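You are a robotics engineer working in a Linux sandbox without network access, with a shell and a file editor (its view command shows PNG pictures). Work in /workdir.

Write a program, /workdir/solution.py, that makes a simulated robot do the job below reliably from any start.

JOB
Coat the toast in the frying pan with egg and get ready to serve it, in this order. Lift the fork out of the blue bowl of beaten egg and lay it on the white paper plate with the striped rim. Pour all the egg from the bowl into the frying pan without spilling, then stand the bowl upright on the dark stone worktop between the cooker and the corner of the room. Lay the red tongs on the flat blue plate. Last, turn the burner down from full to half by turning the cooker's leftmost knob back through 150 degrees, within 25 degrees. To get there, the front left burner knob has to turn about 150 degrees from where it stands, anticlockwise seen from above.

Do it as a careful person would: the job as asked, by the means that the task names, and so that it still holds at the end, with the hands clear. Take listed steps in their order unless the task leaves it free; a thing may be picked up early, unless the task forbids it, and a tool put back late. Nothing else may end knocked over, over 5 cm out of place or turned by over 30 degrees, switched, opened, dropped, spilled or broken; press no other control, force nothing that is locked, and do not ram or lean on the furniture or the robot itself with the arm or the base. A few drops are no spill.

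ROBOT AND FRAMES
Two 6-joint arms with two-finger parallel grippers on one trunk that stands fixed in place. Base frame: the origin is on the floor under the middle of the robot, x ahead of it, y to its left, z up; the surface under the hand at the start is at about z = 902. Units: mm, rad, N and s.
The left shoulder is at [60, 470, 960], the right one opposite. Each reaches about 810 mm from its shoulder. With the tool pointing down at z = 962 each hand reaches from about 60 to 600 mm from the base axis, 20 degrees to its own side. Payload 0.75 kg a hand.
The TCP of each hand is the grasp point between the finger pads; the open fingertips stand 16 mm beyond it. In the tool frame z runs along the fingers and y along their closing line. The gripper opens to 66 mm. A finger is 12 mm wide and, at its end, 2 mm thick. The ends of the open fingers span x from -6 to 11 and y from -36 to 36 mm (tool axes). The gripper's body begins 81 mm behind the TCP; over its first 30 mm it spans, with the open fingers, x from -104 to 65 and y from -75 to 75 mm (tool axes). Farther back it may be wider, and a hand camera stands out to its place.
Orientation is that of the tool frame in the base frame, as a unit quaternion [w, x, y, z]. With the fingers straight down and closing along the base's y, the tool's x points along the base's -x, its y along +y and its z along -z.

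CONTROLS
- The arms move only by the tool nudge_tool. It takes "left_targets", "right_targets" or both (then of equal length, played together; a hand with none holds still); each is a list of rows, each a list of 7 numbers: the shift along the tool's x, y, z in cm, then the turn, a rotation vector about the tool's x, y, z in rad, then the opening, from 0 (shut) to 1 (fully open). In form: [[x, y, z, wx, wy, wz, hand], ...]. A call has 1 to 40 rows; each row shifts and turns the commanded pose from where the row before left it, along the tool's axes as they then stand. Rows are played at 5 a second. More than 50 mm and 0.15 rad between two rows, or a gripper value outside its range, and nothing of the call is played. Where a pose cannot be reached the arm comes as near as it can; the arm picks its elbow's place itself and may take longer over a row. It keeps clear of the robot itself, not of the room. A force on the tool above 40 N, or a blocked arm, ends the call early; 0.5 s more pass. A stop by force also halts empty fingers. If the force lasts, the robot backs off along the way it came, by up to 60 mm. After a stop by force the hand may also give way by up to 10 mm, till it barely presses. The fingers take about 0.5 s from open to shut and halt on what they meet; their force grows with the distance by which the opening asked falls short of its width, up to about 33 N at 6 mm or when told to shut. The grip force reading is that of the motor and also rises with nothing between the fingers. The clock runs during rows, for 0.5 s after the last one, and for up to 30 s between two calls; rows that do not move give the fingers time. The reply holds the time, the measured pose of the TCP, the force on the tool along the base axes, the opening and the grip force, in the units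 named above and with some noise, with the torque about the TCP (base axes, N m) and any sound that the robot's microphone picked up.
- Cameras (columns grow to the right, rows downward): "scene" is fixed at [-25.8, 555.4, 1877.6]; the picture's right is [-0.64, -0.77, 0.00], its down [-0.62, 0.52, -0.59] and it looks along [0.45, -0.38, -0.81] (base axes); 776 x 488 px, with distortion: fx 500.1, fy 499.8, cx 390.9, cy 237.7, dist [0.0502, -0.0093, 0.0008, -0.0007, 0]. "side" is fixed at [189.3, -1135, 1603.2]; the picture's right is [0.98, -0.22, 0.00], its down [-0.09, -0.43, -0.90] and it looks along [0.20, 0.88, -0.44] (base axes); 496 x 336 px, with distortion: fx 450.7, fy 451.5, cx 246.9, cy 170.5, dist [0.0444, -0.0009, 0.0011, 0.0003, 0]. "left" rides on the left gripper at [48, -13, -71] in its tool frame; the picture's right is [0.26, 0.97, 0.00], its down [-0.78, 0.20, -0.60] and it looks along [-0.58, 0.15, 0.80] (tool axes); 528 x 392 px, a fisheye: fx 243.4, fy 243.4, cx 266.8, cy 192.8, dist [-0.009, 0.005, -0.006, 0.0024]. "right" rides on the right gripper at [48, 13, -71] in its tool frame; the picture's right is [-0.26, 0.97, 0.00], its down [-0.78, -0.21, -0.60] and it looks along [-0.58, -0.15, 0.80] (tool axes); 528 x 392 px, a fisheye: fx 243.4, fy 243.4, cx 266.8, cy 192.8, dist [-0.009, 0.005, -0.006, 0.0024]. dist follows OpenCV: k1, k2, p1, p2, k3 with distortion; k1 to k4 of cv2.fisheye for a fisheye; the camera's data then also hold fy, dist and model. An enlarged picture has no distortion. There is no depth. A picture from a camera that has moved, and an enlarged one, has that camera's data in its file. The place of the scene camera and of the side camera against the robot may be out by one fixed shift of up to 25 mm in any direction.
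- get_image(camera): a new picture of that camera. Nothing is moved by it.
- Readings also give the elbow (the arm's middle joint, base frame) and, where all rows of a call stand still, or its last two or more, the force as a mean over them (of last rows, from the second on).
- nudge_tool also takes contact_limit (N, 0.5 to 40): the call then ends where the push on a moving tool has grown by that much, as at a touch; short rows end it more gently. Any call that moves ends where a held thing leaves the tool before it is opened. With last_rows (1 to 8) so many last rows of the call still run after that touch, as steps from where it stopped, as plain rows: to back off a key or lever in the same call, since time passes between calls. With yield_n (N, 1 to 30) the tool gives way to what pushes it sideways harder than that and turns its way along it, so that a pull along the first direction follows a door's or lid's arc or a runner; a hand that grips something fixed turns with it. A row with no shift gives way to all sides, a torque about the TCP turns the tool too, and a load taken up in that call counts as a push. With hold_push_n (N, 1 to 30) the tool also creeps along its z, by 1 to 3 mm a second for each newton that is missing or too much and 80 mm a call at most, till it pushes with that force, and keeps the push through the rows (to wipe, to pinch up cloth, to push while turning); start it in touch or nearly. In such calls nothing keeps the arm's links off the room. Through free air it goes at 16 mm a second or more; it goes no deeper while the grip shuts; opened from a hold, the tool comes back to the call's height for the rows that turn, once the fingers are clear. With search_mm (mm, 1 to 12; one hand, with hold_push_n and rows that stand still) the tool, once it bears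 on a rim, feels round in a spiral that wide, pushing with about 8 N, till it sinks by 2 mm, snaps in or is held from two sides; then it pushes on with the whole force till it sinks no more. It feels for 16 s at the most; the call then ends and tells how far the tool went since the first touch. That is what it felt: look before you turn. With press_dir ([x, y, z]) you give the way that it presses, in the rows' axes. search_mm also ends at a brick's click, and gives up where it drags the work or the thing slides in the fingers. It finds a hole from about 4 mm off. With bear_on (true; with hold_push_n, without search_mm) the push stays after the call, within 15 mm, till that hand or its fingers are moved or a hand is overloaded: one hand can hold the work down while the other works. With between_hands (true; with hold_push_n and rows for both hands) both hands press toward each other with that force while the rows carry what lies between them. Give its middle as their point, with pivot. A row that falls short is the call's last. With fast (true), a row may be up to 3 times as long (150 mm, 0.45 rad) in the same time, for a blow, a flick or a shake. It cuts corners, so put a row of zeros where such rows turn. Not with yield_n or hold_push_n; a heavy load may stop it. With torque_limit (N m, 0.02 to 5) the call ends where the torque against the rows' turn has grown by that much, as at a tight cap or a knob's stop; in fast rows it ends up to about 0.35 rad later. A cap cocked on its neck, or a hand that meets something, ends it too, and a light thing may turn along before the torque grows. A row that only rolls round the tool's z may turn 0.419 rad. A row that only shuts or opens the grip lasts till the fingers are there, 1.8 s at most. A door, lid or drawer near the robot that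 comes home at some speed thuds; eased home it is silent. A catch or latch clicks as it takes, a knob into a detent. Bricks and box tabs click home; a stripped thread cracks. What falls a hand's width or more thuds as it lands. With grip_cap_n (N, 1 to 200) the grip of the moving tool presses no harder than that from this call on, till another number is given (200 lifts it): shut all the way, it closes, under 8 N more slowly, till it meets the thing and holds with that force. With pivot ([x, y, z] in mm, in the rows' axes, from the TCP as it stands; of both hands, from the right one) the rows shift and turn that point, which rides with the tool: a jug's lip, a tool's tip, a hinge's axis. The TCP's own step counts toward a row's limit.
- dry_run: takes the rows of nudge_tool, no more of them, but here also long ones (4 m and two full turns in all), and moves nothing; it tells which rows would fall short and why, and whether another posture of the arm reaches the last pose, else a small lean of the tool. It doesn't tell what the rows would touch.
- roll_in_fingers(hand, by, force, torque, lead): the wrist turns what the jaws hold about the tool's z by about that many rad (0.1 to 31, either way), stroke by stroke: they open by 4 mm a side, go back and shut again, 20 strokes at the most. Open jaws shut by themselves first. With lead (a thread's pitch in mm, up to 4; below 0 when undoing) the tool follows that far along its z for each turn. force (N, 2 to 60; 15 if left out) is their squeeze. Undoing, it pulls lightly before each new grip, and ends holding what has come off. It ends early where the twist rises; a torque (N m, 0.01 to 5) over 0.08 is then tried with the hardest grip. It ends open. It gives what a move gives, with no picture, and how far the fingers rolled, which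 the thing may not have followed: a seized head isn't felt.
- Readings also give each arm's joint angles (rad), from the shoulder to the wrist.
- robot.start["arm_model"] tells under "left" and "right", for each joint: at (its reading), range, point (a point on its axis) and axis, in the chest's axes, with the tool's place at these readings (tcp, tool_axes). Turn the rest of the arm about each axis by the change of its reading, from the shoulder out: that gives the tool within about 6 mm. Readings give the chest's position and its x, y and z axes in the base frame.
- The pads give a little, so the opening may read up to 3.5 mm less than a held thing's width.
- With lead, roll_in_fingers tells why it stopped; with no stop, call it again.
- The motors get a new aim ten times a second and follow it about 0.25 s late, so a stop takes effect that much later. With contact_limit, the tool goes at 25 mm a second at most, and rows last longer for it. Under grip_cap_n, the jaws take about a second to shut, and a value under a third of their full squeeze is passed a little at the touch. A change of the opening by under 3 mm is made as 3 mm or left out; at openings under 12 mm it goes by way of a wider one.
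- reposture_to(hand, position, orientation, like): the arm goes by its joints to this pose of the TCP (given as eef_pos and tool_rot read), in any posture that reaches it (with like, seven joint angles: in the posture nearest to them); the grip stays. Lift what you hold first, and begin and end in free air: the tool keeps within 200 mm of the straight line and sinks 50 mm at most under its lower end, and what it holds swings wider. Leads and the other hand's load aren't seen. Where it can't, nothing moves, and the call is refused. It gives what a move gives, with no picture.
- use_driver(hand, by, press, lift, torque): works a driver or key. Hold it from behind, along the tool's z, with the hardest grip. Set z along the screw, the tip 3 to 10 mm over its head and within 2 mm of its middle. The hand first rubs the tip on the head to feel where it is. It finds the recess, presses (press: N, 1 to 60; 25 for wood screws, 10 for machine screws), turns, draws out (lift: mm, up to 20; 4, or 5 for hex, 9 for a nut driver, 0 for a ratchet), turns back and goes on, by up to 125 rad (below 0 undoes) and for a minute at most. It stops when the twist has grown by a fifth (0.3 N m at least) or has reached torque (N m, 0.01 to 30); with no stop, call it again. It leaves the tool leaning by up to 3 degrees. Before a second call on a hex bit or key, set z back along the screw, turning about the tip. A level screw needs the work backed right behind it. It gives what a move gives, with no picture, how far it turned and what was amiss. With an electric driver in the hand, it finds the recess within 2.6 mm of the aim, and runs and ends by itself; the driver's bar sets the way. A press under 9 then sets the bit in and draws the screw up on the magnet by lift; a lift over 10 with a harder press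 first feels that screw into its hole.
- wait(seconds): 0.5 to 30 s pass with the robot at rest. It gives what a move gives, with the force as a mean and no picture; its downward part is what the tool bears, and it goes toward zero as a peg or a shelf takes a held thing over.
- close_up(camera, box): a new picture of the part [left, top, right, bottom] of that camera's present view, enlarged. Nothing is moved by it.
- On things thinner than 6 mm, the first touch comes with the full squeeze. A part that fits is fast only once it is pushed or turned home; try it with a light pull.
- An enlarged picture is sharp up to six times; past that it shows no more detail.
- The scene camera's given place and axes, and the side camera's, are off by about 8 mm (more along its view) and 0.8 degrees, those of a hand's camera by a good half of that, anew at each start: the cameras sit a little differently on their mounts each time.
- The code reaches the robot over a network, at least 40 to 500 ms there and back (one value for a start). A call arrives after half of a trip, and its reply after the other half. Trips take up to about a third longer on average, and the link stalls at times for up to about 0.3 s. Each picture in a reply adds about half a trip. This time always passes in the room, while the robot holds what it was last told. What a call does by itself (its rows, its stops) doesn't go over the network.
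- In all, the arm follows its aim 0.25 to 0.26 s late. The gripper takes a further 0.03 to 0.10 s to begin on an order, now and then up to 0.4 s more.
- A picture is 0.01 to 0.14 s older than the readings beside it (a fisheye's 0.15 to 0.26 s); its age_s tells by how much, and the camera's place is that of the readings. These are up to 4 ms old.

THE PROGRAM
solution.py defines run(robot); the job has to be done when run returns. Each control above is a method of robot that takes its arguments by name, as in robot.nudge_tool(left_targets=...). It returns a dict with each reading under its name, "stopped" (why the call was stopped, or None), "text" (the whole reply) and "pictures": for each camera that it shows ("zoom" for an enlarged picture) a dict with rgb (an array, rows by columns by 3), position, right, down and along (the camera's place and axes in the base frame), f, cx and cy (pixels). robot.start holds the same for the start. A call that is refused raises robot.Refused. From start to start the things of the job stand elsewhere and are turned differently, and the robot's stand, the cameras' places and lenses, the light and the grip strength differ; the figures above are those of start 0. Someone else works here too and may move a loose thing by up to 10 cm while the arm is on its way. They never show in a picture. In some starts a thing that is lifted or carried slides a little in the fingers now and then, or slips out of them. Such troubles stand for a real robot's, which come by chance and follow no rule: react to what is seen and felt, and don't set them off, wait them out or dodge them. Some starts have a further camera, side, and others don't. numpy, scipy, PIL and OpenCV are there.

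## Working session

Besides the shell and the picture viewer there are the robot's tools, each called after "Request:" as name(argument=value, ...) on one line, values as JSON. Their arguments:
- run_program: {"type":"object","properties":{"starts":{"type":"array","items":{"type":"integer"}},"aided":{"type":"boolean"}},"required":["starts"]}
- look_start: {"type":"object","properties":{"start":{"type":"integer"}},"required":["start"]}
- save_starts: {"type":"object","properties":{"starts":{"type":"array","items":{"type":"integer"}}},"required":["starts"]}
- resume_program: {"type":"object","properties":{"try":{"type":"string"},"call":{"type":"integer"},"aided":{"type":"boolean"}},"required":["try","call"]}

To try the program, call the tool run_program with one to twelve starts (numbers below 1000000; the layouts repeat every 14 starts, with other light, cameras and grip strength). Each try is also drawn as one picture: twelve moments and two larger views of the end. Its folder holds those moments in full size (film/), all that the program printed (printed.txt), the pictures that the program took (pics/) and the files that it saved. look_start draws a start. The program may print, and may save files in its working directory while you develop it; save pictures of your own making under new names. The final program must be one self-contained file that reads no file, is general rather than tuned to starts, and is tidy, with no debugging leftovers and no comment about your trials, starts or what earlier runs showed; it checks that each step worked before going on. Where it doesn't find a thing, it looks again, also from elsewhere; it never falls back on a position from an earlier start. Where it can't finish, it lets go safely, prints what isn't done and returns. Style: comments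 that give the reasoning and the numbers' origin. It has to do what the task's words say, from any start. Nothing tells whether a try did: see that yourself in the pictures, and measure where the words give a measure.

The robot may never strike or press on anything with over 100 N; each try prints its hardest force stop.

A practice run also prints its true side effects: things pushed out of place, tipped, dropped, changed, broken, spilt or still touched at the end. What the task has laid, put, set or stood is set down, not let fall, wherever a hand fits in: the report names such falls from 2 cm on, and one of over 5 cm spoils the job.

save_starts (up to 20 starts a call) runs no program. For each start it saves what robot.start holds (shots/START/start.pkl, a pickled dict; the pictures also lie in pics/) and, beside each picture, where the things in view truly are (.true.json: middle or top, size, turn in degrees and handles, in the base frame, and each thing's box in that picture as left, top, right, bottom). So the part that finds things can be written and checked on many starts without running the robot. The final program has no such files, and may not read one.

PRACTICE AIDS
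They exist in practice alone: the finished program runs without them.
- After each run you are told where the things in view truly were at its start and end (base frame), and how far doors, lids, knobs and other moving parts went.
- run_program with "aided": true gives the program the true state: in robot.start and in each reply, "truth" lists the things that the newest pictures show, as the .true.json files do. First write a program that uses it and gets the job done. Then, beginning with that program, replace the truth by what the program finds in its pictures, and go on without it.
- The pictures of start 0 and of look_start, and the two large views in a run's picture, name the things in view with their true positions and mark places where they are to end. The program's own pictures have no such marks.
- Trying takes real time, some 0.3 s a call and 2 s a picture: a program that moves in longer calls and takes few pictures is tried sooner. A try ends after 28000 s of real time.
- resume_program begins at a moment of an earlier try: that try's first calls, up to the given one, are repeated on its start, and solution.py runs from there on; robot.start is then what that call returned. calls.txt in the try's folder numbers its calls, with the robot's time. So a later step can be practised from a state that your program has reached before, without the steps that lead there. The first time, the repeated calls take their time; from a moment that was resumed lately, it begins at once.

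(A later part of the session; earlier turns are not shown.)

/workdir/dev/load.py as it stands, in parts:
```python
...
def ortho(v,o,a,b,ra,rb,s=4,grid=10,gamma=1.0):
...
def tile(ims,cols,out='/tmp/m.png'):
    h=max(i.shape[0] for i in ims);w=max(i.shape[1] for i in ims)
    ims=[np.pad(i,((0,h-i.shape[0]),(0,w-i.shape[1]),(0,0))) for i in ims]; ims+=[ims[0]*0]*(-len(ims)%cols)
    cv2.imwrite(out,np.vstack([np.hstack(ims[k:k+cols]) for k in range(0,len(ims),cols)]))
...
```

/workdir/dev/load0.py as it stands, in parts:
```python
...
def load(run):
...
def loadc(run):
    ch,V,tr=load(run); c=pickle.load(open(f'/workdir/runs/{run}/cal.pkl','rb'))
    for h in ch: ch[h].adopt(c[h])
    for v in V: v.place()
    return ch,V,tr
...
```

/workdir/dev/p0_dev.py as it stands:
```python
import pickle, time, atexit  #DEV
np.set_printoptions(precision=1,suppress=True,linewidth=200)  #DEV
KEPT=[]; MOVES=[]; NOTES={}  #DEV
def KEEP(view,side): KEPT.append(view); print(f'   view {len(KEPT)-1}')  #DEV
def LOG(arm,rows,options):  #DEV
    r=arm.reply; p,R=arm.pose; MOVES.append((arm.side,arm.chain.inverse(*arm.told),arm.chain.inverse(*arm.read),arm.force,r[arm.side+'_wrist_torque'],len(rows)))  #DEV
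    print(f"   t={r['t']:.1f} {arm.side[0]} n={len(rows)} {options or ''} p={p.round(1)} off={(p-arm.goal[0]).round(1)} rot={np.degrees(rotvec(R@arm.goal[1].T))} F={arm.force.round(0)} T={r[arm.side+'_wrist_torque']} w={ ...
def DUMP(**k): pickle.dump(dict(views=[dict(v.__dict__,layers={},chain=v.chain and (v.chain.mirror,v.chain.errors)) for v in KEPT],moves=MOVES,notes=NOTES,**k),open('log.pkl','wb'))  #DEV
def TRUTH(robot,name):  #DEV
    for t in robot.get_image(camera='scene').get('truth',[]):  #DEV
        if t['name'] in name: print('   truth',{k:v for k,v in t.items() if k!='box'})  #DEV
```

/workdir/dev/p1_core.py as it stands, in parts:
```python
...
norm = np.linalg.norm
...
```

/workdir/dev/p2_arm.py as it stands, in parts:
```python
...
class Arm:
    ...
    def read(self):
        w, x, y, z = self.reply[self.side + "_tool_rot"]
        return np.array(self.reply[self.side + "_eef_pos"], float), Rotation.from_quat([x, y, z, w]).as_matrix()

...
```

```bash
cd /workdir; cat dev/load.py dev/load0.py dev/show.py dev/mont.py; cat runs/010_start3/printed.txt; cat runs/010_start3/calls.txt | tail -40; ls -la --time-style=full-iso runs/010_start3 runs/010_start3/pics; nproc; free -g
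```

```text
import pickle,sys,time,glob,os
exec(open('/workdir/dev/p1_core.py').read())
exec(open('/workdir/dev/p0_dev.py').read())
for f in sorted(glob.glob('/workdir/dev/p[2-8]*.py')): exec(open(f).read())
np.set_printoptions(precision=1,suppress=True,linewidth=200)
_st=pickle.load(open('/workdir/shots/1/start.pkl','rb'))
def load(run):
    d=pickle.load(open(f'/workdir/runs/{run}/log.pkl','rb')); V=[]
    ch={h:Chain(h,_st['arm_model'][h],[0,0,960]) for h in('left','right')}
    for x in d['views']:
        v=View.__new__(View); v.__dict__.update(x); v.layers={}
        if x['chain']:
            v.chain=ch['left' if x['chain'][0]<0 else 'right']; v.chain.adopt(x['chain'][1])
        V.append(v)
    d['ch']=ch
    return V,d
def ortho(v,o,a,b,ra,rb,s=4,grid=10,gamma=1.0):
    A=np.arange(ra[0],ra[1],1/s);B=np.arange(rb[0],rb[1],1/s)
    P=np.array(o,float)+A[None,:,None]*np.array(a,float)+B[:,None,None]*np.array(b,float)
    im=(255*(v.sample(P)/255.)**gamma).astype(np.uint8)[...,::-1].copy(); ov=im.copy()
    for k in range(int(np.ceil(ra[0]/grid))*grid,int(ra[1]),grid):
        x=int((k-ra[0])*s); cv2.line(ov,(x,0),(x,len(B)),(0,255,0) if k else (0,0,255),1); cv2.putText(im,str(k),(x+1,10),0,0.33,(255,255,0),1); cv2.putText(ov,str(k),(x+1,10),0,0.33,(255,255,0),1)
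    for k in range(int(np.ceil(rb[0]/grid))*grid,int(rb[1]),grid):
        y=int((k-rb[0])*s); cv2.line(ov,(0,y),(len(A),y),(0,255,0) if k else (0,0,255),1); cv2.putText(im,str(k),(0,y-1),0,0.33,(255,255,0),1); cv2.putText(ov,str(k),(0,y-1),0,0.33,(255,255,0),1)
    return cv2.addWeighted(im,0.7,ov,0.3,0)
def tile(ims,cols,out='/tmp/m.png'):
    h=max(i.shape[0] for i in ims);w=max(i.shape[1] for i in ims)
    ims=[np.pad(i,((0,h-i.shape[0]),(0,w-i.shape[1]),(0,0))) for i in ims]; ims+=[ims[0]*0]*(-len(ims)%cols)
    cv2.imwrite(out,np.vstack([np.hstack(ims[k:k+cols]) for k in range(0,len(ims),cols)]))
def tri(obs):
    O=np.array([v.C for v,_ in obs]);D=np.array([(v.bearings(u)@v.R.T)[0] for v,u in obs]);M=np.eye(3)-D[:,:,None]*D[:,None,:]
    x=np.linalg.solve(M.sum(0),np.einsum('nij,nj->i',M,O)); return x,norm(np.einsum('nij,nj->ni',M,x-O),axis=1)
import pickle,sys,time
exec(open('/workdir/dev/p1_core.py').read())
np.set_printoptions(precision=2,suppress=True,linewidth=200)
def qR(q): return Rotation.from_quat([q[1],q[2],q[3],q[0]]).as_matrix()
def load(run):
    st=pickle.load(open('/workdir/shots/1/start.pkl','rb'))
    log=pickle.load(open(f'/workdir/runs/{run}/log.pkl','rb'))
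    ch={h:Chain(h,st['arm_model'][h],[0,0,960]) for h in('left','right')}
    V=[View(im['pictures'][h],ch[h],(np.array(r[h+'_eef_pos']),qR(r[h+'_tool_rot'])),r[h+'_width']) for h,r,im in log]
    tr={}
    for h,r,im in log:
        for t in im.get('truth',[]): tr[t['name']]=t
    return ch,V,tr

def loadc(run):
    ch,V,tr=load(run); c=pickle.load(open(f'/workdir/runs/{run}/cal.pkl','rb'))
    for h in ch: ch[h].adopt(c[h])
    for v in V: v.place()
    return ch,V,tr
src=open('/workdir/dev/load.py').read(); exec(src[src.index('def ortho'):])
import glob
for f in sorted(glob.glob('/workdir/dev/p[2-8]*.py')): exec(open(f).read())
exec(open('/workdir/dev/load.py').read())
V,d=load(sys.argv[1]); ims=[]
for i in map(int,sys.argv[3:]):
    im=V[i].rgb[...,::-1].copy(); im=cv2.resize(im,(int(im.shape[1]*392/im.shape[0]),392),interpolation=cv2.INTER_AREA); cv2.putText(im,str(i),(3,14),0,0.5,(0,255,255),1); ims.append(im)
tile(ims,int(sys.argv[2]))
import cv2,numpy as np,sys,glob
# usage: mont.py out cols width files...
out,cols,w=sys.argv[1],int(sys.argv[2]),int(sys.argv[3]); fs=sys.argv[4:]
ims=[]
for f in fs:
    i=cv2.imread(f); h=int(i.shape[0]*w/i.shape[1]); i=cv2.resize(i,(w,h),interpolation=cv2.INTER_AREA)
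    p=f.split('/'); cv2.putText(i,(p[-3][-14:]+' ' if len(p)>2 else '')+p[-1][:-4],(3,14),0,0.45,(0,255,255),1); ims.append(i)
rows=[]
for k in range(0,len(ims),cols):
    r=ims[k:k+cols]; h=max(i.shape[0] for i in r)
    r=[np.pad(i,((0,h-i.shape[0]),(0,0),(0,0))) for i in r]+[np.zeros((h,w,3),np.uint8)]*(cols-len(r)); rows.append(np.hstack(r))
cv2.imwrite(out,np.vstack(rows))
['stopped', 'text', 't', 'left_eef_pos', 'left_tool_rot', 'left_ft_force', 'left_wrist_torque', 'left_width', 'left_gripper_force', 'left_joint angles', 'left_elbow', 'right_eef_pos', 'right_tool_rot', 'right_ft_force', 'right_wrist_torque', 'right_width', 'right_gripper_force', 'right_joint angles', 'right_elbow', 'chest position', 'chest axes', 'taken', 'truth', 'pictures', 'arm_model']
   t=114.2 r n=14  p=[ 470.3 -259.2 1086.4] off=[0.3 0.8 6.4] rot=[ 0.7 -0.8  0.1] F=[-2.  0.  4.] T=[-0.11, -0.26, -0.17] w=66.0 g=0.1 
   view 0
   t=115.9 l n=5  p=[ 567.2  355.6 1049.4] off=[ 1.3  0.6 -1.4] rot=[0.  0.  0.2] F=[ -0.   1. -13.] T=[0.08, -0.45, 0.04] w=3.0 g=33.1 
   t=118.6 l n=11  p=[ 583.5  207.9 1055.4] off=[-1.7  1.3 18.4] rot=[ 0.2 -1.8 -0.2] F=[-21.  13. -12.] T=[-0.06, -0.28, -0.17] w=3.0 g=33.0 
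   t=119.8 l n=3  p=[ 586.2  207.2 1046. ] off=[1.  0.6 9. ] rot=[ 0.8 -1.1  0.3] F=[-9.  6. -2.] T=[0.35, 0.35, 0.07] w=3.0 g=33.4 
   t=120.8 l n=2  p=[ 585.9  204.6 1039.6] off=[ 0.8 -2.   2.6] rot=[-0.1 -0.2  0.3] F=[ 4. -3.  6.] T=[0.57, 0.4, 0.08] w=3.0 g=33.5 
   view 1
   view 2
22 121.85343849186506 22.199701666950773
   t=124.9 l n=17  p=[ 622.9  164.3 1082.5] off=[ 1.2 -1.1  1.7] rot=[ 0.5  0.3 -0.2] F=[-24.  21. -14.] T=[-0.02, -0.14, -0.32] w=3.0 g=32.8 
   view 3
   view 4
33 114.99439395196748 28.39486233870184
   t=127.8 l n=11  p=[ 618.5  154.5 1082.7] off=[  4.2  -3.5 -15.4] rot=[ 2.1  1.4 -0.8] F=[ 27. -25.   5.] T=[0.36, 0.39, 0.34] w=3.0 g=32.5 
   view 5
   view 6
44 106.59223881945786 35.80617954259105
   t=130.8 l n=11  p=[ 603.5  147.4 1114. ] off=[-0.4 -0.2  2.6] rot=[-0.1 -0.2 -0.2] F=[ 23. -23.   4.] T=[0.11, 0.21, 0.1] w=2.8 g=33.0 
   view 7
   view 8
   truth {'name': 'plastic bowl', 'centre': [638.0, 81.0, 1067.0], 'size': [228.0, 176.0, 58.0], 'yaw': -16.0, 'tilt': 45, 'foot_top_z': [945.0, 1188.0]}
   truth {'name': 'frying pan', 'centre': [516.0, 25.0, 955.0], 'size': [418.0, 244.0, 81.0], 'yaw': 155.0, 'tilt': 0, 'foot_top_z': [914.0, 995.0], 'handles': [[393.0, 81.0, 985.0]]}
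55 96.95571560412384 43.808151808567345
   t=133.9 l n=11  p=[ 590.7  133.3 1121.8] off=[ 0.  -1.1  1.6] rot=[-0.1 -0.2 -0.6] F=[ 5. -5.  4.] T=[-0.01, 0.2, -0.15] w=2.5 g=32.5 
   view 9
   view 10
70 82.4711643120313 54.39541192557647
   t=137.2 l n=13  p=[ 570.7  113.3 1127.9] off=[1.6 0.4 3.4] rot=[ 0.  -0.1 -0.3] F=[ 4. -3.  5.] T=[-0.07, 0.25, -0.42] w=2.3 g=32.7 
   view 11
   view 12
85 80.03527485873803 60.302028954102525
   t=140.7 l n=13  p=[ 547.1   88.  1130.7] off=[ 2.2 -0.6 -1.6] rot=[ 0.2  0.1 -0.2] F=[ 4. -5.  4.] T=[0.06, 0.37, -0.42] w=2.3 g=33.0 
   view 13
   view 14
   truth {'name': 'plastic bowl', 'centre': [606.0, 45.0, 1081.0], 'size': [228.0, 176.0, 58.0], 'yaw': -46.0, 'tilt': 86, 'foot_top_z': [938.0, 1224.0]}
   truth {'name': 'frying pan', 'centre': [516.0, 25.0, 955.0], 'size': [418.0, 244.0, 81.0], 'yaw': 155.0, 'tilt': 0, 'foot_top_z': [914.0, 995.0], 'handles': [[393.0, 81.0, 985.0]]}
100 79.09326342060467 65.12718455280174
   t=144.1 l n=13  p=[ 521.9   63.1 1132.9] off=[ 2.3 -0.2  0.5] rot=[1.  0.2 0.2] F=[ 4. -4.  4.] T=[0.05, 0.44, -0.36] w=2.3 g=33.3 
   view 15
   view 16
t: 144.1
left_eef_pos: [521.6, 64.3, 1125.9]
left_tool_rot: [0.752, 0.121, 0.514, 0.394]
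left_ft_force: [4.2, -4.6, 4.8]
left_mean force: [4.05, -4.22, 4.33]
left_wrist_torque: [0.05, 0.44, -0.36]
left_width: 2.3
left_gripper_force: 33.3
left_joint angles: [1.002, 0.764, 0.0, 1.136, -2.108, 1.45, 1.293]
left_elbow: [194.9, 259.1, 1135.0]
right_eef_pos: [473.7, -260.0, 1076.3]
right_tool_rot: [0.249, -0.487, 0.812, 0.204]
right_ft_force: [-2.4, -1.6, 1.3]
right_mean force: [-2.83, -0.5, 0.48]
right_wrist_torque: [-0.06, -0.01, -0.03]
right_width: 66.0
right_gripper_force: 0.1
right_joint angles: [0.25, 0.086, 0.0, 1.548, 0.581, 1.169, -0.972]
right_elbow: [143.1, -449.1, 1253.9]
left joints allow a turn about the tool's z of: [4.363, -1.745]
chest position: [-0.2, -0.1, 959.9]
chest axes: [[1.0, 0.0, 0.0], [0.0, 1.0, 0.0], [0.0, 0.0, 1.0]]
95 105.5 s close_up
96 105.6 s get_image
97 108.4 s nudge_tool
98 109.4 s nudge_tool
99 109.5 s get_image
100 109.6 s get_image
101 109.7 s close_up
102 109.8 s get_image
103 110.8 s wait
104 114.2 s nudge_tool
105 114.3 s get_image
106 115.9 s nudge_tool
107 118.6 s nudge_tool
108 119.8 s nudge_tool
109 120.8 s nudge_tool
110 120.8 s get_image
111 120.9 s get_image
112 124.9 s nudge_tool
113 125.0 s get_image
114 125.1 s get_image
115 127.8 s nudge_tool
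116 127.9 s get_image
117 128.0 s get_image
118 130.8 s nudge_tool
119 130.8 s get_image
120 131.0 s get_image
121 131.1 s get_image
122 133.9 s nudge_tool
123 133.9 s get_image
124 134.0 s get_image
125 137.2 s nudge_tool
126 137.3 s get_image
127 137.4 s get_image
128 140.7 s nudge_tool
129 140.7 s get_image
130 140.8 s get_image
131 140.9 s get_image
132 144.1 s nudge_tool
133 144.2 s get_image
134 144.3 s get_image
runs/010_start3:
total 12024
drwxr-xr-x  4 agent agent     4096 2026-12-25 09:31:51.023663773 +0000 .
drwxr-xr-x 12 agent agent     4096 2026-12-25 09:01:28.423576641 +0000 ..
-rw-r--r--  1 agent agent     2802 1970-01-01 00:00:00.000000000 +0000 calls.txt
drwxr-xr-x  2 agent agent     4096 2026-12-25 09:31:51.015663772 +0000 film
-rw-r--r--  1 agent agent  1661083 1970-01-01 00:00:00.000000000 +0000 film.png
-rw-r--r--  1 agent agent 10574666 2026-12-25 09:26:14.459647683 +0000 log.pkl
drwxr-xr-x  2 agent agent     4096 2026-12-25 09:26:14.445479663 +0000 pics
-rw-r--r--  1 agent agent     4032 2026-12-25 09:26:14.451647683 +0000 printed.txt
-rw-r--r--  1 agent agent    46466 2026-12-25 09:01:28.429071660 +0000 solution.py

runs/010_start3/pics:
total 6088
drwxr-xr-x 2 agent agent   4096 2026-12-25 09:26:14.445479663 +0000 .
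drwxr-xr-x 4 agent agent   4096 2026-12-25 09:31:51.023663773 +0000 ..
-rw-r--r-- 1 agent agent    275 1970-01-01 00:00:00.000000000 +0000 122_scene.json
-rw-r--r-- 1 agent agent 541499 1970-01-01 00:00:00.000000000 +0000 122_scene.png
-rw-r--r-- 1 agent agent    270 1970-01-01 00:00:00.000000000 +0000 125_right.json
-rw-r--r-- 1 agent agent 282813 1970-01-01 00:00:00.000000000 +0000 125_right.png
-rw-r--r-- 1 agent agent    271 1970-01-01 00:00:00.000000000 +0000 131_left.json
-rw-r--r-- 1 agent agent 238747 1970-01-01 00:00:00.000000000 +0000 131_left.png
-rw-r--r-- 1 agent agent    270 1970-01-01 00:00:00.000000000 +0000 132_right.json
-rw-r--r-- 1 agent agent 282281 1970-01-01 00:00:00.000000000 +0000 132_right.png
-rw-r--r-- 1 agent agent    271 1970-01-01 00:00:00.000000000 +0000 135_right.json
-rw-r--r-- 1 agent agent 285878 1970-01-01 00:00:00.000000000 +0000 135_right.png
-rw-r--r-- 1 agent agent    269 1970-01-01 00:00:00.000000000 +0000 136_left.json
-rw-r--r-- 1 agent agent 243022 1970-01-01 00:00:00.000000000 +0000 136_left.png
-rw-r--r-- 1 agent agent    271 1970-01-01 00:00:00.000000000 +0000 138_right.json
-rw-r--r-- 1 agent agent 283192 1970-01-01 00:00:00.000000000 +0000 138_right.png
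-rw-r--r-- 1 agent agent    269 1970-01-01 00:00:00.000000000 +0000 139_left.json
-rw-r--r-- 1 agent agent 241352 1970-01-01 00:00:00.000000000 +0000 139_left.png
-rw-r--r-- 1 agent agent    269 1970-01-01 00:00:00.000000000 +0000 141_right.json
-rw-r--r-- 1 agent agent 285175 1970-01-01 00:00:00.000000000 +0000 141_right.png
-rw-r--r-- 1 agent agent    271 1970-01-01 00:00:00.000000000 +0000 142_left.json
-rw-r--r-- 1 agent agent 247886 1970-01-01 00:00:00.000000000 +0000 142_left.png
-rw-r--r-- 1 agent agent    275 1970-01-01 00:00:00.000000000 +0000 143_scene.json
-rw-r--r-- 1 agent agent 543588 1970-01-01 00:00:00.000000000 +0000 143_scene.png
-rw-r--r-- 1 agent agent    271 1970-01-01 00:00:00.000000000 +0000 145_right.json
-rw-r--r-- 1 agent agent 288411 1970-01-01 00:00:00.000000000 +0000 145_right.png
-rw-r--r-- 1 agent agent    270 1970-01-01 00:00:00.000000000 +0000 146_left.json
-rw-r--r-- 1 agent agent 247501 1970-01-01 00:00:00.000000000 +0000 146_left.png
-rw-r--r-- 1 agent agent    270 1970-01-01 00:00:00.000000000 +0000 148_right.json
-rw-r--r-- 1 agent agent 282886 1970-01-01 00:00:00.000000000 +0000 148_right.png
-rw-r--r-- 1 agent agent    269 1970-01-01 00:00:00.000000000 +0000 149_left.json
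-rw-r--r-- 1 agent agent 240601 1970-01-01 00:00:00.000000000 +0000 149_left.png
-rw-r--r-- 1 agent agent    270 1970-01-01 00:00:00.000000000 +0000 152_right.json
-rw-r--r-- 1 agent agent 287309 1970-01-01 00:00:00.000000000 +0000 152_right.png
-rw-r--r-- 1 agent agent    269 1970-01-01 00:00:00.000000000 +0000 153_left.json
-rw-r--r-- 1 agent agent 230043 1970-01-01 00:00:00.000000000 +0000 153_left.png
-rw-r--r-- 1 agent agent    274 1970-01-01 00:00:00.000000000 +0000 154_scene.json
-rw-r--r-- 1 agent agent 543779 1970-01-01 00:00:00.000000000 +0000 154_scene.png
-rw-r--r-- 1 agent agent    269 1970-01-01 00:00:00.000000000 +0000 156_right.json
-rw-r--r-- 1 agent agent 280025 1970-01-01 00:00:00.000000000 +0000 156_right.png
-rw-r--r-- 1 agent agent    270 1970-01-01 00:00:00.000000000 +0000 157_left.json
-rw-r--r-- 1 agent agent 224261 1970-01-01 00:00:00.000000000 +0000 157_left.png
2
               total        used        free      shared  buff/cache   available
Mem:               3           0           3           0           0           3
Swap:              0           0           0
```

View /workdir/start0/pics/000_scene.png

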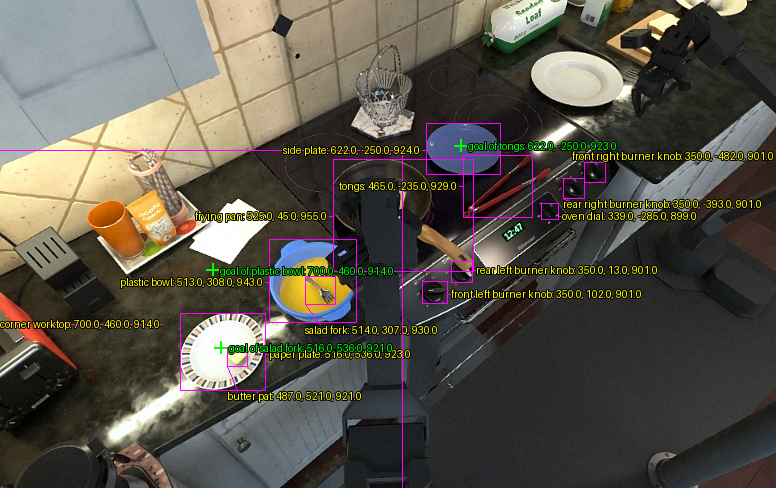

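```bash
cd /workdir; for r in runs/004_start1 runs/004_start3 runs/004_start14 runs/008_start3 runs/009_start3; do ls -la --time-style=full-iso $r | grep -v -e calls.txt -e film.png; done; cat runs/008_start3/printed.txt | head -120
```

```text
total 24980
drwxr-xr-x  4 agent agent     4096 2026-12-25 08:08:55.863425929 +0000 .
drwxr-xr-x 12 agent agent     4096 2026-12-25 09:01:28.423576641 +0000 ..
-rw-r--r--  1 agent agent      389 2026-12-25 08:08:55.863425929 +0000 cal.pkl
drwxr-xr-x  2 agent agent     4096 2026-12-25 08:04:03.599411957 +0000 film
-rw-r--r--  1 agent agent 23934268 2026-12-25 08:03:45.923411112 +0000 log.pkl
drwxr-xr-x  2 agent agent     4096 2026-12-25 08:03:45.901196089 +0000 pics
-rw-r--r--  1 agent agent     3675 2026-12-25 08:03:42.279410938 +0000 printed.txt
-rw-r--r--  1 agent agent   180581 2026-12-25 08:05:50.878717419 +0000 sfm.pkl
-rw-r--r--  1 agent agent     5146 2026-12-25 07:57:37.042144557 +0000 solution.py
total 25156
drwxr-xr-x  4 agent agent     4096 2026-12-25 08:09:22.363427196 +0000 .
drwxr-xr-x 12 agent agent     4096 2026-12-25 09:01:28.423576641 +0000 ..
-rw-r--r--  1 agent agent      389 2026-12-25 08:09:22.365709979 +0000 cal.pkl
drwxr-xr-x  2 agent agent     4096 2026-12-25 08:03:52.959411448 +0000 film
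-rw-r--r--  1 agent agent 23923449 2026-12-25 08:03:36.183410646 +0000 log.pkl
drwxr-xr-x  2 agent agent     4096 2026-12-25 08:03:36.152046291 +0000 pics
-rw-r--r--  1 agent agent     3693 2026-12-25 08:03:30.055410353 +0000 printed.txt
-rw-r--r--  1 agent agent   254957 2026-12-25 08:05:14.414470004 +0000 sfm.pkl
-rw-r--r--  1 agent agent     5146 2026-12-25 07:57:45.111815741 +0000 solution.py
total 25056
drwxr-xr-x  4 agent agent     4096 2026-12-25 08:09:39.819428030 +0000 .
drwxr-xr-x 12 agent agent     4096 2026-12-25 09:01:28.423576641 +0000 ..
-rw-r--r--  1 agent agent      389 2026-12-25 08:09:39.823428030 +0000 cal.pkl
drwxr-xr-x  2 agent agent     4096 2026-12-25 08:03:54.535411524 +0000 film
-rw-r--r--  1 agent agent 23913802 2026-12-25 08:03:38.079410737 +0000 log.pkl
drwxr-xr-x  2 agent agent     4096 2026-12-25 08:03:38.053175714 +0000 pics
-rw-r--r--  1 agent agent     3692 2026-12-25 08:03:34.185252801 +0000 printed.txt
-rw-r--r--  1 agent agent   125756 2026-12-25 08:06:01.550281211 +0000 sfm.pkl
-rw-r--r--  1 agent agent     5146 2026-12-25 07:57:44.751467204 +0000 solution.py
total 19928
drwxr-xr-x  4 agent agent     4096 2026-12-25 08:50:18.175544599 +0000 .
drwxr-xr-x 12 agent agent     4096 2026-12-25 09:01:28.423576641 +0000 ..
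drwxr-xr-x  2 agent agent     4096 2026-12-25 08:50:18.167544599 +0000 film
-rw-r--r--  1 agent agent 18666596 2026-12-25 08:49:58.179543643 +0000 log.pkl
drwxr-xr-x  2 agent agent     4096 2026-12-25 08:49:55.068266323 +0000 pics
-rw-r--r--  1 agent agent     8823 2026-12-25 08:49:58.171543643 +0000 printed.txt
-rw-r--r--  1 agent agent    40262 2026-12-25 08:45:21.084266686 +0000 solution.py
total 8384
drwxr-xr-x  4 agent agent    4096 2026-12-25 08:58:00.119566683 +0000 .
drwxr-xr-x 12 agent agent    4096 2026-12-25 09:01:28.423576641 +0000 ..
drwxr-xr-x  2 agent agent    4096 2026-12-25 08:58:00.099566682 +0000 film
-rw-r--r--  1 agent agent 6868657 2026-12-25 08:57:29.783926551 +0000 log.pkl
drwxr-xr-x  2 agent agent    4096 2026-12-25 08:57:29.737654002 +0000 pics
-rw-r--r--  1 agent agent    3059 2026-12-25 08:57:29.779565232 +0000 printed.txt
-rw-r--r--  1 agent agent   41137 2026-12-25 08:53:25.907972378 +0000 solution.py
   t=1.4 l n=4  p=[ 327.9  131.3 1138.7] off=[-2.1  1.3  6.7] rot=[-0.2  0.   0.2] F=[-5.  4.  1.] T=[0.37, 0.17, 0.06] w=66.0 g=0.1 
   view 0
   t=3.0 l n=5  p=[ 398.7   91.8 1136.9] off=[-1.3  1.8  4.9] rot=[-0.3  0.1  0.5] F=[-3.  5.  2.] T=[0.28, 0.34, 0.03] w=66.0 g=0.1 
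   view 1
   t=4.7 l n=5  p=[ 469.8   62.5 1119.2] off=[-0.2  2.5  7.2] rot=[-0.2 -0.1  0.2] F=[ 3. -4.  9.] T=[0.41, 0.29, 0.08] w=66.0 g=0.2 
   view 2
   t=6.7 l n=7  p=[ 445.3  169.8 1112.1] off=[ 5.3 -0.2 -9.9] rot=[ 0.3  0.7 -0. ] F=[ 18. -10.   6.] T=[0.04, -0.31, 0.22] w=66.0 g=0.0 
   view 3
   t=9.2 l n=9  p=[ 450.7  261.1 1112.7] off=[0.7 1.1 0.7] rot=[-1.  -0.   0.3] F=[1. 1. 3.] T=[-0.23, -0.18, 0.01] w=66.0 g=0.1 
   view 4
   t=11.6 l n=9  p=[ 460.2  270.6 1106.4] off=[0.2 0.6 4.4] rot=[-0.7 -0.1 -0.2] F=[ 5. -4.  9.] T=[0.15, 0.41, 0.0] w=66.0 g=0.1 
   view 5
   t=13.9 l n=8  p=[ 454.1  299.7 1113.5] off=[ 4.1 -0.3 -8.5] rot=[-0.2  1.6 -0.1] F=[18. -9. 12.] T=[0.2, 0.42, 0.0] w=66.0 g=0.1 
   view 6
   t=16.5 l n=10  p=[ 482.5  330.1 1083.6] off=[ 2.5  0.1 -8.4] rot=[-0.1  1.4  0.3] F=[13. -7.  7.] T=[0.27, 0.39, 0.12] w=66.0 g=0.0 
   view 7
   t=18.6 l n=7  p=[ 438.7  430.9 1120.1] off=[-1.3  0.9 -1.9] rot=[-1.   0.2 -0.6] F=[-12.   6.  -9.] T=[-0.23, -0.25, -0.29] w=66.0 g=0.1 
   view 8
   t=20.2 l n=5  p=[ 479.3  520.6 1109.4] off=[-0.7  0.6 -2.6] rot=[-0.9  0.1 -0.2] F=[-16.  -2. -12.] T=[0.12, -0.43, 0.05] w=66.0 g=0.0 
   view 9
   t=22.1 l n=6  p=[ 387.3  402.6 1146.7] off=[ 7.3  2.6 -5.3] rot=[-0.6  1.  -0.1] F=[14. -0.  6.] T=[0.01, -0.47, -0.01] w=66.0 g=0.0 
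   view 10
left [ 76  72  30  58  68 113  69  95 107  76 139] [0.0, -0.1, -1.53, -1.43, 2.09, 2.37] [-7.8  6.8  5.4]
Thing(at=array([567.2, 266.1, 973.7]), score=np.float64(0.0022824523651616994), ears=np.float64(2.792526803190927))
Thing(at=array([536.9, 539. , 928.3]), score=np.float64(0.003629606527622404), butter=array([548.9, 515. , 926.3]))
Thing(at=array([597. , -10.3, 969.7]), score=np.float64(0.0020388664231565435), toast=array([596. , -12. , 934.7]))
Thing(yaw=np.float64(2.6965336943312392), score=np.float64(0.6893805095149964))
   t=29.8 l n=9  p=[ 542.2  292.8 1080. ] off=[-2.2  3.5  0.3] rot=[-0.5  0.8  0.1] F=[-22.   8. -10.] T=[0.21, 0.42, 0.03] w=66.0 g=0.1 
   view 11
Thing(at=array([567.9, 266. , 974.5]), score=np.float64(0.002599499892849862), ears=np.float64(2.8623399732707004)) Thing(at=array([562.9, 268. , 939.5]), score=np.float64(0.7545666098594666), yaw=np.float64(6.161012259539983))
   t=31.6 l n=4  p=[ 562.2  269.8 1027.5] off=[-0.7  1.7 -2.1] rot=[-0.4  0.2 -0.2] F=[-29.  10. -13.] T=[-0.14, -0.43, -0.04] w=66.0 g=0.1 
   view 12
Thing(at=array([569. , 266. , 974.4]), score=np.float64(0.0028432932025531286), ears=np.float64(2.897246558310587))
Thing(at=array([564.9, 267. , 939.5]), score=np.float64(0.7568714022636414), yaw=np.float64(6.178465552059926))
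   t=33.6 l n=5  p=[565.5 267.  955.2] off=[  0.6  -0.  -19.3] rot=[ 0.3  2.5 -0.2] F=[ 32. -11.   5.] T=[0.15, 0.43, -0.05] w=29.9 g=0.1 
   t=34.7 l n=3  p=[565.1 267.1 976.1] off=[0.2 0.  1.5] rot=[-0.3 -0.   0.3] F=[ 32. -12.   7.] T=[0.1, 0.44, -0.03] w=29.9 g=0.2 
   t=35.7 l n=2  p=[564.7 267.  975.5] off=[-0.2 -0.1  0.9] rot=[-0.2 -0.3  0.1] F=[ 24. -10.   5.] T=[0.07, 0.44, 0.0] w=29.9 g=0.1 
   t=37.3 l n=5  p=[564.2 266.9 944.8] off=[-0.7 -0.1  0.3] rot=[-0.2 -0.4 -0.1] F=[ 29. -11.   5.] T=[0.02, 0.46, 0.03] w=29.9 g=0.1 
   view 13
   t=38.9 l n=4  p=[564.3 267.1 945.3] off=[-0.6  0.1  0.7] rot=[ 0.2 -0.5 -0.2] F=[ 8. -3.  1.] T=[-0.29, -0.3, -0.02] w=7.4 g=32.9 
   view 14
   t=41.2 l n=8  p=[ 555.   270.9 1065. ] off=[-9.9  3.9 10.5] rot=[-0.5 -1.7  0.2] F=[-13.   5.  -5.] T=[-0.12, -0.4, 0.04] w=7.4 g=32.5 
   view 15
   truth {'name': 'salad fork', 'centre': [551.0, 273.0, 1043.0], 'size': [136.0, 22.0, 24.0], 'yaw': -6.0, 'tilt': 1, 'foot_top_z': [1031.0, 1056.0]}
   t=44.1 l n=11  p=[ 531.2  550.5 1078.9] off=[-0.3  0.8 -1.6] rot=[-0.2 -0.2  0. ] F=[ -8.  -1. -10.] T=[0.17, -0.4, 0.03] w=7.4 g=32.3 
   view 16
None
   t=46.2 l n=7  p=[531.9 549.7 989.1] off=[ 0.4 -0.1 -1.5] rot=[-0.2 -0.1 -0.3] F=[23.  4.  4.] T=[-0.12, 0.42, -0.05] w=7.4 g=32.8 
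   t=47.3 l n=2  p=[531.6 550.  989.9] off=[ 0.1  0.3 -0.6] rot=[ 0.1 -0.   0.2] F=[19.  4.  1.] T=[-0.1, -0.15, 0.0] w=7.4 g=33.1 
   view 17
None
   t=49.2 l n=6  p=[529.2 549.7 967.3] off=[-2.4 -0.   1.8] rot=[ 0.1 -0.   0.2] F=[21.  4.  3.] T=[-0.17, 0.48, -0.07] w=7.4 g=33.1 
   t=50.4 l n=3  p=[529.4 549.4 962.1] off=[-2.1 -0.4  3.5] rot=[ 0.  -0.3  0.1] F=[18.  4.  3.] T=[-0.17, 0.45, 0.01] w=7.4 g=33.0 
   t=51.5 l n=3  p=[529.6 549.5 960.1] off=[-2.  -0.3  5.5] rot=[ 0.2 -0.5  0.1] F=[17.  4.  4.] T=[-0.19, 0.44, -0.02] w=7.4 g=33.4 
   t=52.7 l n=3  p=[529.3 549.3 957.1] off=[-2.2 -0.5  6.5] rot=[ 0.2 -0.6  0.1] F=[16.  3.  4.] T=[-0.14, 0.42, 0.03] w=7.4 g=33.1 
   t=53.8 l n=3  p=[530.  549.4 955.7] off=[-1.5 -0.4  8.2] rot=[ 0.1 -0.8  0.1] F=[13.  3.  4.] T=[-0.18, 0.45, 0.0] w=7.4 g=32.8 
   t=55.0 l n=3  p=[529.9 549.4 954. ] off=[-1.7 -0.4  9.5] rot=[ 0.3 -1.   0.1] F=[17.  4.  9.] T=[-0.19, 0.6, 0.0] w=7.4 g=33.4 
   truth {'name': 'salad fork', 'centre': [532.0, 550.0, 940.0], 'size': [136.0, 22.0, 24.0], 'yaw': 26.0, 'tilt': 1, 'foot_top_z': [927.0, 952.0]}
   t=56.6 l n=4  p=[529.7 549.3 953.6] off=[-1.9 -0.5  9.1] rot=[ 0.3 -0.9  0.1] F=[13.  3.  5.] T=[-0.09, 0.43, -0.02] w=22.3 g=0.1 
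   t=58.8 l n=8  p=[ 529.4  549.8 1056.3] off=[-2.2  0.   5.7] rot=[ 0.2 -1.   0.2] F=[-14.  -2. -11.] T=[0.07, -0.46, -0.07] w=22.3 g=0.0 
   t=60.1 l n=4  p=[ 524.4  550.1 1037.6] off=[ 0.1 -0.2 -0.3] rot=[0.1 0.3 0.4] F=[24.  4.  8.] T=[-0.13, 0.43, 0.0] w=66.0 g=0.1 
   view 18
Thing(at=array([536.9, 540. , 928.1]), score=np.float64(0.0035592955839689375), butter=array([548.9, 518. , 926.1])) Thing(at=array([534.9, 552. , 939.5]), score=np.float64(0.6237083077430725), yaw=np.float64(0.4537856055185257))
   t=63.3 r n=10  p=[ 327.7 -131.2 1131.7] off=[-2.3 -1.2 -0.3] rot=[-0.8  0.   0. ] F=[-13. -17. -16.] T=[0.31, -0.09, 0.14] w=66.0 g=0.0 
   view 19
   t=64.9 r n=5  p=[ 397.4  -89.4 1130.8] off=[-2.6  0.6 -1.2] rot=[-0.9  0.  -0.1] F=[ -9. -13.  -6.] T=[-0.18, 0.35, -0.04] w=66.0 g=0.0 
   view 20
   t=66.6 r n=5  p=[ 469.1  -59.2 1116.3] off=[-0.9  0.8  4.3] rot=[-0.3 -0.4 -0.2] F=[1. 3. 7.] T=[-0.29, 0.14, -0.05] w=66.0 g=0.1 
   view 21
   t=68.6 r n=7  p=[ 446.3 -167.4 1107.1] off=[  6.3   2.6 -14.9] rot=[-1.5  1.   0.2] F=[18.  9.  6.] T=[-0.02, -0.29, -0.18] w=66.0 g=0.0 
   view 22
   t=71.1 r n=9  p=[ 451.1 -261.  1112.3] off=[ 1.1 -1.   0.3] rot=[-0.2 -0.   0. ] F=[-10.  -4.  -6.] T=[0.22, -0.2, -0.01] w=66.0 g=0.2 
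   view 23
   t=73.5 r n=9  p=[ 460.2 -269.7 1105.6] off=[0.2 0.3 3.6] rot=[-0.1 -0.5  0.5] F=[3. 2. 7.] T=[-0.19, 0.27, 0.0] w=66.0 g=0.0 
   view 24
   t=75.8 r n=8  p=[ 454.  -296.3 1110.4] off=[  4.    3.7 -11.6] rot=[-0.8  1.7  0.2] F=[19. 10. 11.] T=[-0.08, 0.31, 0.03] w=66.0 g=0.2 
   view 25
   t=78.4 r n=10  p=[ 483.1 -327.2 1081.8] off=[  3.1   2.8 -10.2] rot=[-0.9  1.2 -0.4] F=[14.  7.  7.] T=[-0.18, 0.29, -0.08] w=66.0 g=0.0 
   view 26
   t=80.5 r n=7  p=[ 438.3 -427.8 1123.5] off=[-1.7  2.2  1.5] rot=[-0.   0.1  0.7] F=[-14.  -6.  -9.] T=[0.2, -0.22, 0.22] w=66.0 g=0.0 
   view 27
   t=82.1 r n=5  p=[ 479.6 -518.5 1111.9] off=[-0.4  1.5 -0.1] rot=[-0.1  0.  -0.1] F=[-17.   2. -11.] T=[-0.17, -0.28, -0.05] w=66.0 g=0.1 
   view 28
   t=84.0 r n=6  p=[ 385.9 -400.7 1145.7] off=[ 5.9 -0.7 -6.3] rot=[-0.3  0.8  0.1] F=[16.  2.  9.] T=[-0.01, -0.33, 0.01] w=66.0 g=0.0 
   view 29
right [55 39 63 55 49 47 56 53 46 37 47] [-0.0, 0.32, -2.49, 1.02, -3.34, -4.05] [-2.1 -2.8  3.6]
Thing(at=array([ 606.2, -328. ,  935.5]), score=np.float64(0.0025444561022204605)) Thing(at=array([591. ,  -5.8, 967.2]), score=np.float64(0.002269407956703473), toast=array([588. ,  -8. , 935.5]))
left STATE [7.158819423339037e-08, -0.0018052400914167716, -0.026720391633226256, -0.02493501357190771, 0.03643847671938947, 0.041331342954672015, -7.786090778059712, 6.783534308579941, 5.3629993717766755, 0.0017842845152535528, -0.0017505043658108705, -0.0010444684679203303] [521.2226339355786, 550.8131186939296, 1054.0856221094057] [-0.15971863308791592, 3.0726815650332533, 0.004711609561753072] [0.007884678347221036, -0.0453060360346918, 0.01725423022624284, -0.019977745462339765, -0.010746245603216575, 0.009607904323723049]
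right STATE [-1.9278193307780116e-08, 0.0055657310996664305, -0.043484199683491716, 0.017848564127363752, -0.05829804745203469, -0.07065145824008541, -2.072994548688083, -2.847738899048277, 3.6086128389314718, -0.0026934215761903637, 0.002016908021096437, -0.001094919905415778] [381.8232923172131, -399.60083450519477, 1156.9413751060313] [-8.488927543643228e-17, 3.1247946184658475, 0.005744087953353327] [0.0, 0.0, 0.0, 0.0, 0.0, 0.0]
```

```bash
cd /workdir; cat > /tmp/a.py <<'E'
exec(open('/workdir/dev/load0.py').read())
ims=[]
for run in ('004_start1','004_start3','004_start14'):
    ch,V,tr=loadc(run)
    t=tr['tongs']; print(t, tr['side plate'])
    c=np.array(t['centre'])
    best=sorted(range(28,38),key=lambda i:norm(V[i].C[:2]-c[:2]))[:3]
    for i in best:
        print(i,V[i].C)
        ims.append(ortho(V[i],c,[0,-1,0],[-1,0,0],(-160,160),(-70,70),s=2,grid=20))
tile(ims,3)
E
python3 /tmp/a.py
```

```text
{'name': 'tongs', 'centre': [415.0, -285.0, 929.0], 'size': [269.0, 45.0, 30.0], 'yaw': -90.0, 'tilt': 0, 'foot_top_z': [914.0, 944.0], 'handles': [[400.0, -253.0, 929.0]]} {'name': 'side plate', 'centre': [570.0, -270.0, 924.0], 'size': [200.0, 197.0, 20.0], 'yaw': -90.0, 'tilt': 0, 'foot_top_z': [914.0, 934.0]}
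34 [ 409.9  -330.06 1073.32]
33 [ 370.44 -268.47 1074.78]
29 [ 368.45 -271.06 1173.23]
{'name': 'tongs', 'centre': [465.0, -285.0, 929.0], 'size': [269.0, 45.0, 30.0], 'yaw': -90.0, 'tilt': 0, 'foot_top_z': [914.0, 944.0], 'handles': [[450.0, -253.0, 929.0]]} {'name': 'side plate', 'centre': [608.0, -330.0, 924.0], 'size': [200.0, 197.0, 20.0], 'yaw': -93.0, 'tilt': 0, 'foot_top_z': [914.0, 934.0]}
36 [ 473.51 -271.55 1099.62]
35 [ 512.75 -325.29 1106.92]
34 [ 405.84 -324.77 1066.29]
{'name': 'tongs', 'centre': [465.0, -235.0, 929.0], 'size': [269.0, 45.0, 30.0], 'yaw': -90.0, 'tilt': 0, 'foot_top_z': [914.0, 944.0], 'handles': [[450.0, -203.0, 929.0]]} {'name': 'side plate', 'centre': [622.0, -250.0, 924.0], 'size': [200.0, 197.0, 20.0], 'yaw': 94.0, 'tilt': 0, 'foot_top_z': [914.0, 934.0]}
32 [ 437.12 -232.32 1070.66]
31 [ 436.92 -232.16 1169.41]
36 [ 483.05 -263.9  1099.19]
```

View /tmp/m.png

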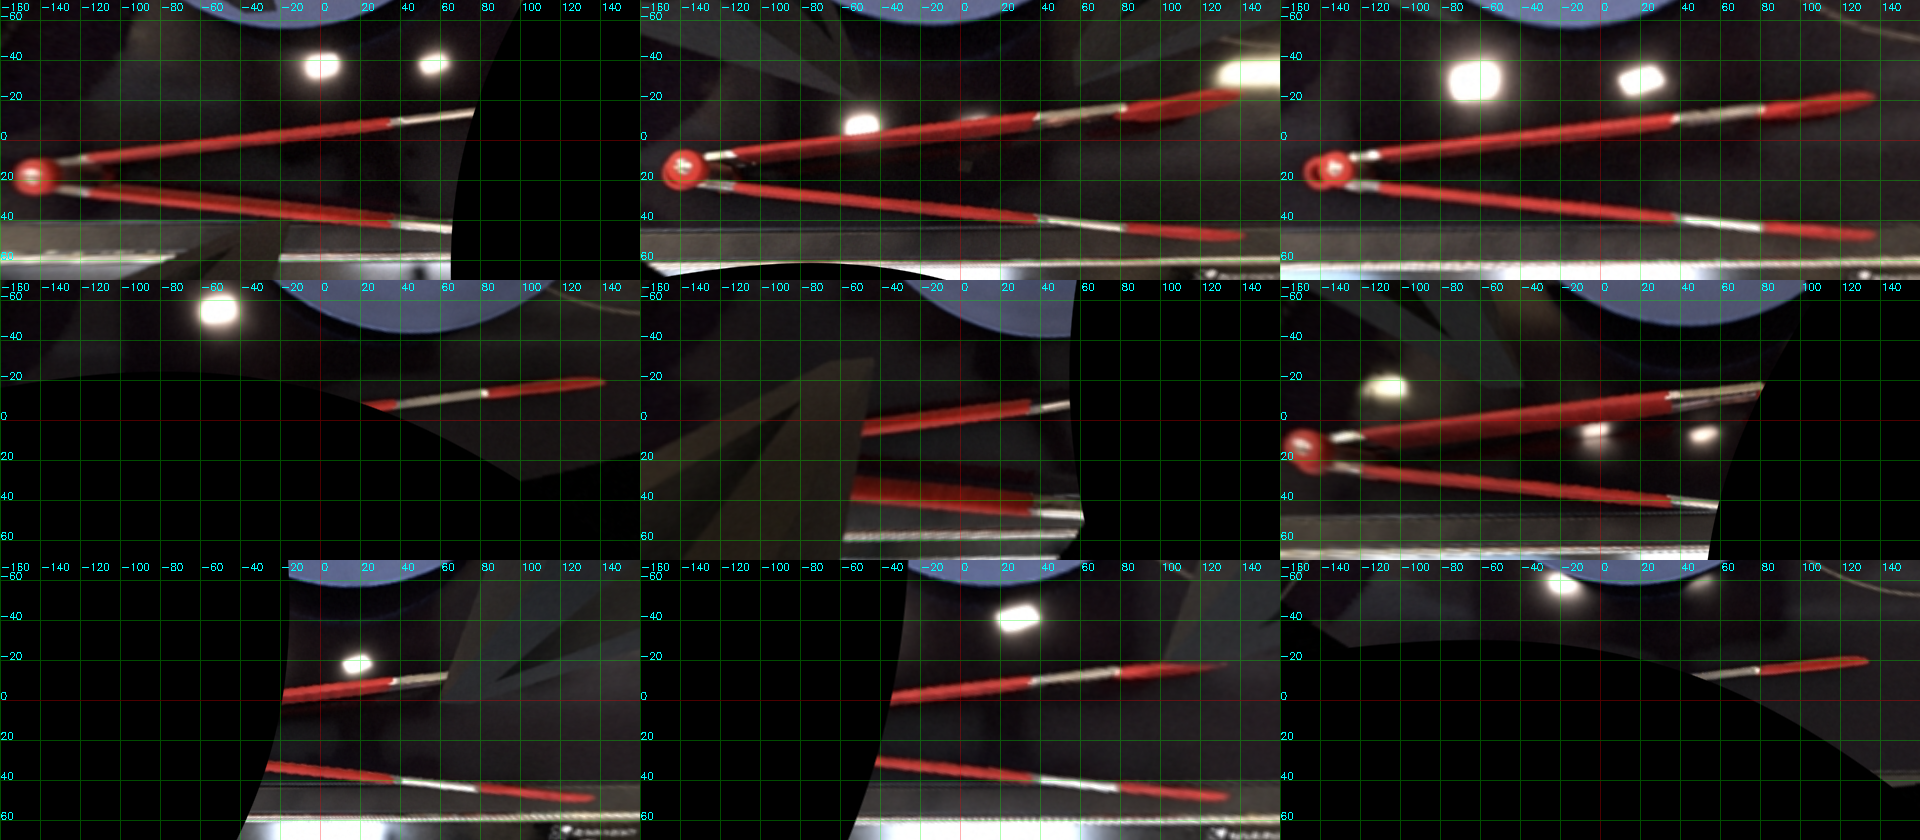

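```bash
cd /workdir; ls runs/005_start3/pics | grep png | tr '\n' ' '; python3 dev/mont.py /tmp/n.png 3 640 runs/005_start3/pics/0{40,43,47}_*.png; cat > /tmp/b.py <<'E'
import json,glob
for s in list(range(14)):
    d={}
    for f in glob.glob(f'/workdir/shots/{s}/pics/*.true.json'):
        j=json.load(open(f)); j=j if isinstance(j,list) else j.get('things',j)
        for t in j: d[t['name']]=t
    k=d.get('front left burner knob')
    print(s,[ (n[:6],d[n].get('centre',d[n].get('top')),d[n].get('yaw')) for n in ('front left burner knob','tongs','side plate','frying pan','plastic bowl','paper plate') if n in d])
E
python3 /tmp/b.py
```

```text
000_left.png 000_right.png 000_scene.png 000_side.png 002_left.png 003_zoom.png 006_left.png 007_zoom.png 009_left.png 010_zoom.png 011_zoom.png 013_left.png 016_left.png 017_zoom.png 019_left.png 022_left.png 024_left.png 025_zoom.png 027_left.png 028_zoom.png 031_left.png 033_left.png 034_zoom.png 037_left.png 039_right.png 040_zoom.png 042_right.png 043_zoom.png 046_right.png 047_zoom.png 052_left.png 053_zoom.png 057_left.png 058_zoom.png 061_left.png 062_zoom.png 066_left.png 067_zoom.png 0 [('front ', [350.0, 102.0, 901.0], None), ('tongs', [465.0, -235.0, 929.0], -90.0), ('side p', [622.0, -250.0, 924.0], 94.0), ('frying', [525.0, 45.0, 955.0], -179.0), ('plasti', [513.0, 308.0, 943.0], 175.0), ('paper ', [516.0, 536.0, 923.0], -8.0)]
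1 [('front ', [300.0, 52.0, 901.0], None), ('tongs', [415.0, -285.0, 929.0], -90.0), ('side p', [570.0, -270.0, 924.0], -90.0), ('frying', [466.0, 25.0, 955.0], 155.0), ('plasti', [515.0, 266.0, 943.0], -16.0), ('paper ', [555.0, 573.0, 923.0], 144.0)]
2 [('front ', [300.0, 52.0, 901.0], None), ('tongs', [415.0, -285.0, 929.0], -90.0), ('side p', [581.0, -330.0, 924.0], -9.0), ('frying', [466.0, 25.0, 955.0], 155.0), ('plasti', [515.0, 266.0, 943.0], -16.0), ('paper ', [459.0, 484.0, 923.0], -175.0)]
3 [('front ', [350.0, 52.0, 901.0], None), ('tongs', [465.0, -285.0, 929.0], -90.0), ('side p', [608.0, -330.0, 924.0], -93.0), ('frying', [516.0, 25.0, 955.0], 155.0), ('plasti', [565.0, 266.0, 943.0], -16.0), ('paper ', [536.0, 539.0, 923.0], 93.0)]
4 [('front ', [350.0, 52.0, 901.0], None), ('tongs', [465.0, -285.0, 929.0], -90.0), ('side p', [618.0, -324.0, 924.0], -95.0), ('frying', [516.0, 25.0, 955.0], 155.0), ('plasti', [565.0, 266.0, 943.0], -16.0), ('paper ', [584.0, 514.0, 923.0], 0.0)]
5 [('front ', [350.0, 52.0, 901.0], None), ('tongs', [465.0, -285.0, 929.0], -90.0), ('side p', [620.0, -270.0, 924.0], -90.0), ('frying', [516.0, 25.0, 955.0], 155.0), ('plasti', [565.0, 266.0, 943.0], -16.0), ('paper ', [533.0, 519.0, 923.0], 72.0)]
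6 [('front ', [300.0, 52.0, 901.0], None), ('tongs', [415.0, -285.0, 929.0], -90.0), ('side p', [570.0, -270.0, 924.0], -90.0), ('frying', [466.0, 25.0, 955.0], 155.0), ('plasti', [515.0, 266.0, 943.0], -16.0), ('paper ', [549.0, 593.0, 923.0], 30.0)]
7 [('front ', [350.0, 52.0, 901.0], None), ('tongs', [465.0, -285.0, 929.0], -90.0), ('side p', [629.0, -314.0, 924.0], -103.0), ('frying', [516.0, 25.0, 955.0], 155.0), ('plasti', [565.0, 266.0, 943.0], -16.0), ('paper ', [525.0, 502.0, 923.0], -70.0)]
8 [('front ', [350.0, 102.0, 901.0], None), ('tongs', [465.0, -235.0, 929.0], -90.0), ('side p', [620.0, -220.0, 924.0], -90.0), ('frying', [516.0, 75.0, 955.0], 155.0), ('plasti', [565.0, 316.0, 943.0], -16.0), ('paper ', [612.0, 586.0, 923.0], -14.0)]
9 [('front ', [350.0, 52.0, 901.0], None), ('tongs', [465.0, -285.0, 929.0], -90.0), ('side p', [620.0, -326.0, 924.0], -104.0), ('frying', [516.0, 25.0, 955.0], 155.0), ('plasti', [565.0, 266.0, 943.0], -16.0), ('paper ', [603.0, 486.0, 923.0], -175.0)]
10 [('front ', [300.0, 52.0, 901.0], None), ('tongs', [415.0, -285.0, 929.0], -90.0), ('side p', [554.0, -302.0, 924.0], 93.0), ('frying', [466.0, 25.0, 955.0], 155.0), ('plasti', [515.0, 266.0, 943.0], -16.0), ('paper ', [480.0, 516.0, 923.0], 158.0)]
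11 [('front ', [300.0, 102.0, 901.0], None), ('tongs', [415.0, -235.0, 929.0], -90.0), ('side p', [583.0, -255.0, 924.0], 176.0), ('frying', [466.0, 75.0, 955.0], 155.0), ('plasti', [515.0, 316.0, 943.0], -16.0), ('paper ', [586.0, 622.0, 923.0], 5.0)]
12 [('front ', [350.0, 102.0, 901.0], None), ('tongs', [465.0, -235.0, 929.0], -90.0), ('side p', [614.0, -281.0, 924.0], -179.0), ('frying', [516.0, 75.0, 955.0], 155.0), ('plasti', [565.0, 316.0, 943.0], -16.0), ('paper ', [625.0, 598.0, 923.0], 61.0)]
13 [('front ', [350.0, 52.0, 901.0], None), ('tongs', [465.0, -285.0, 929.0], -90.0), ('side p', [642.0, -341.0, 924.0], 88.0), ('frying', [516.0, 25.0, 955.0], 155.0), ('plasti', [565.0, 266.0, 943.0], -16.0), ('paper ', [614.0, 600.0, 923.0], -176.0)]
```

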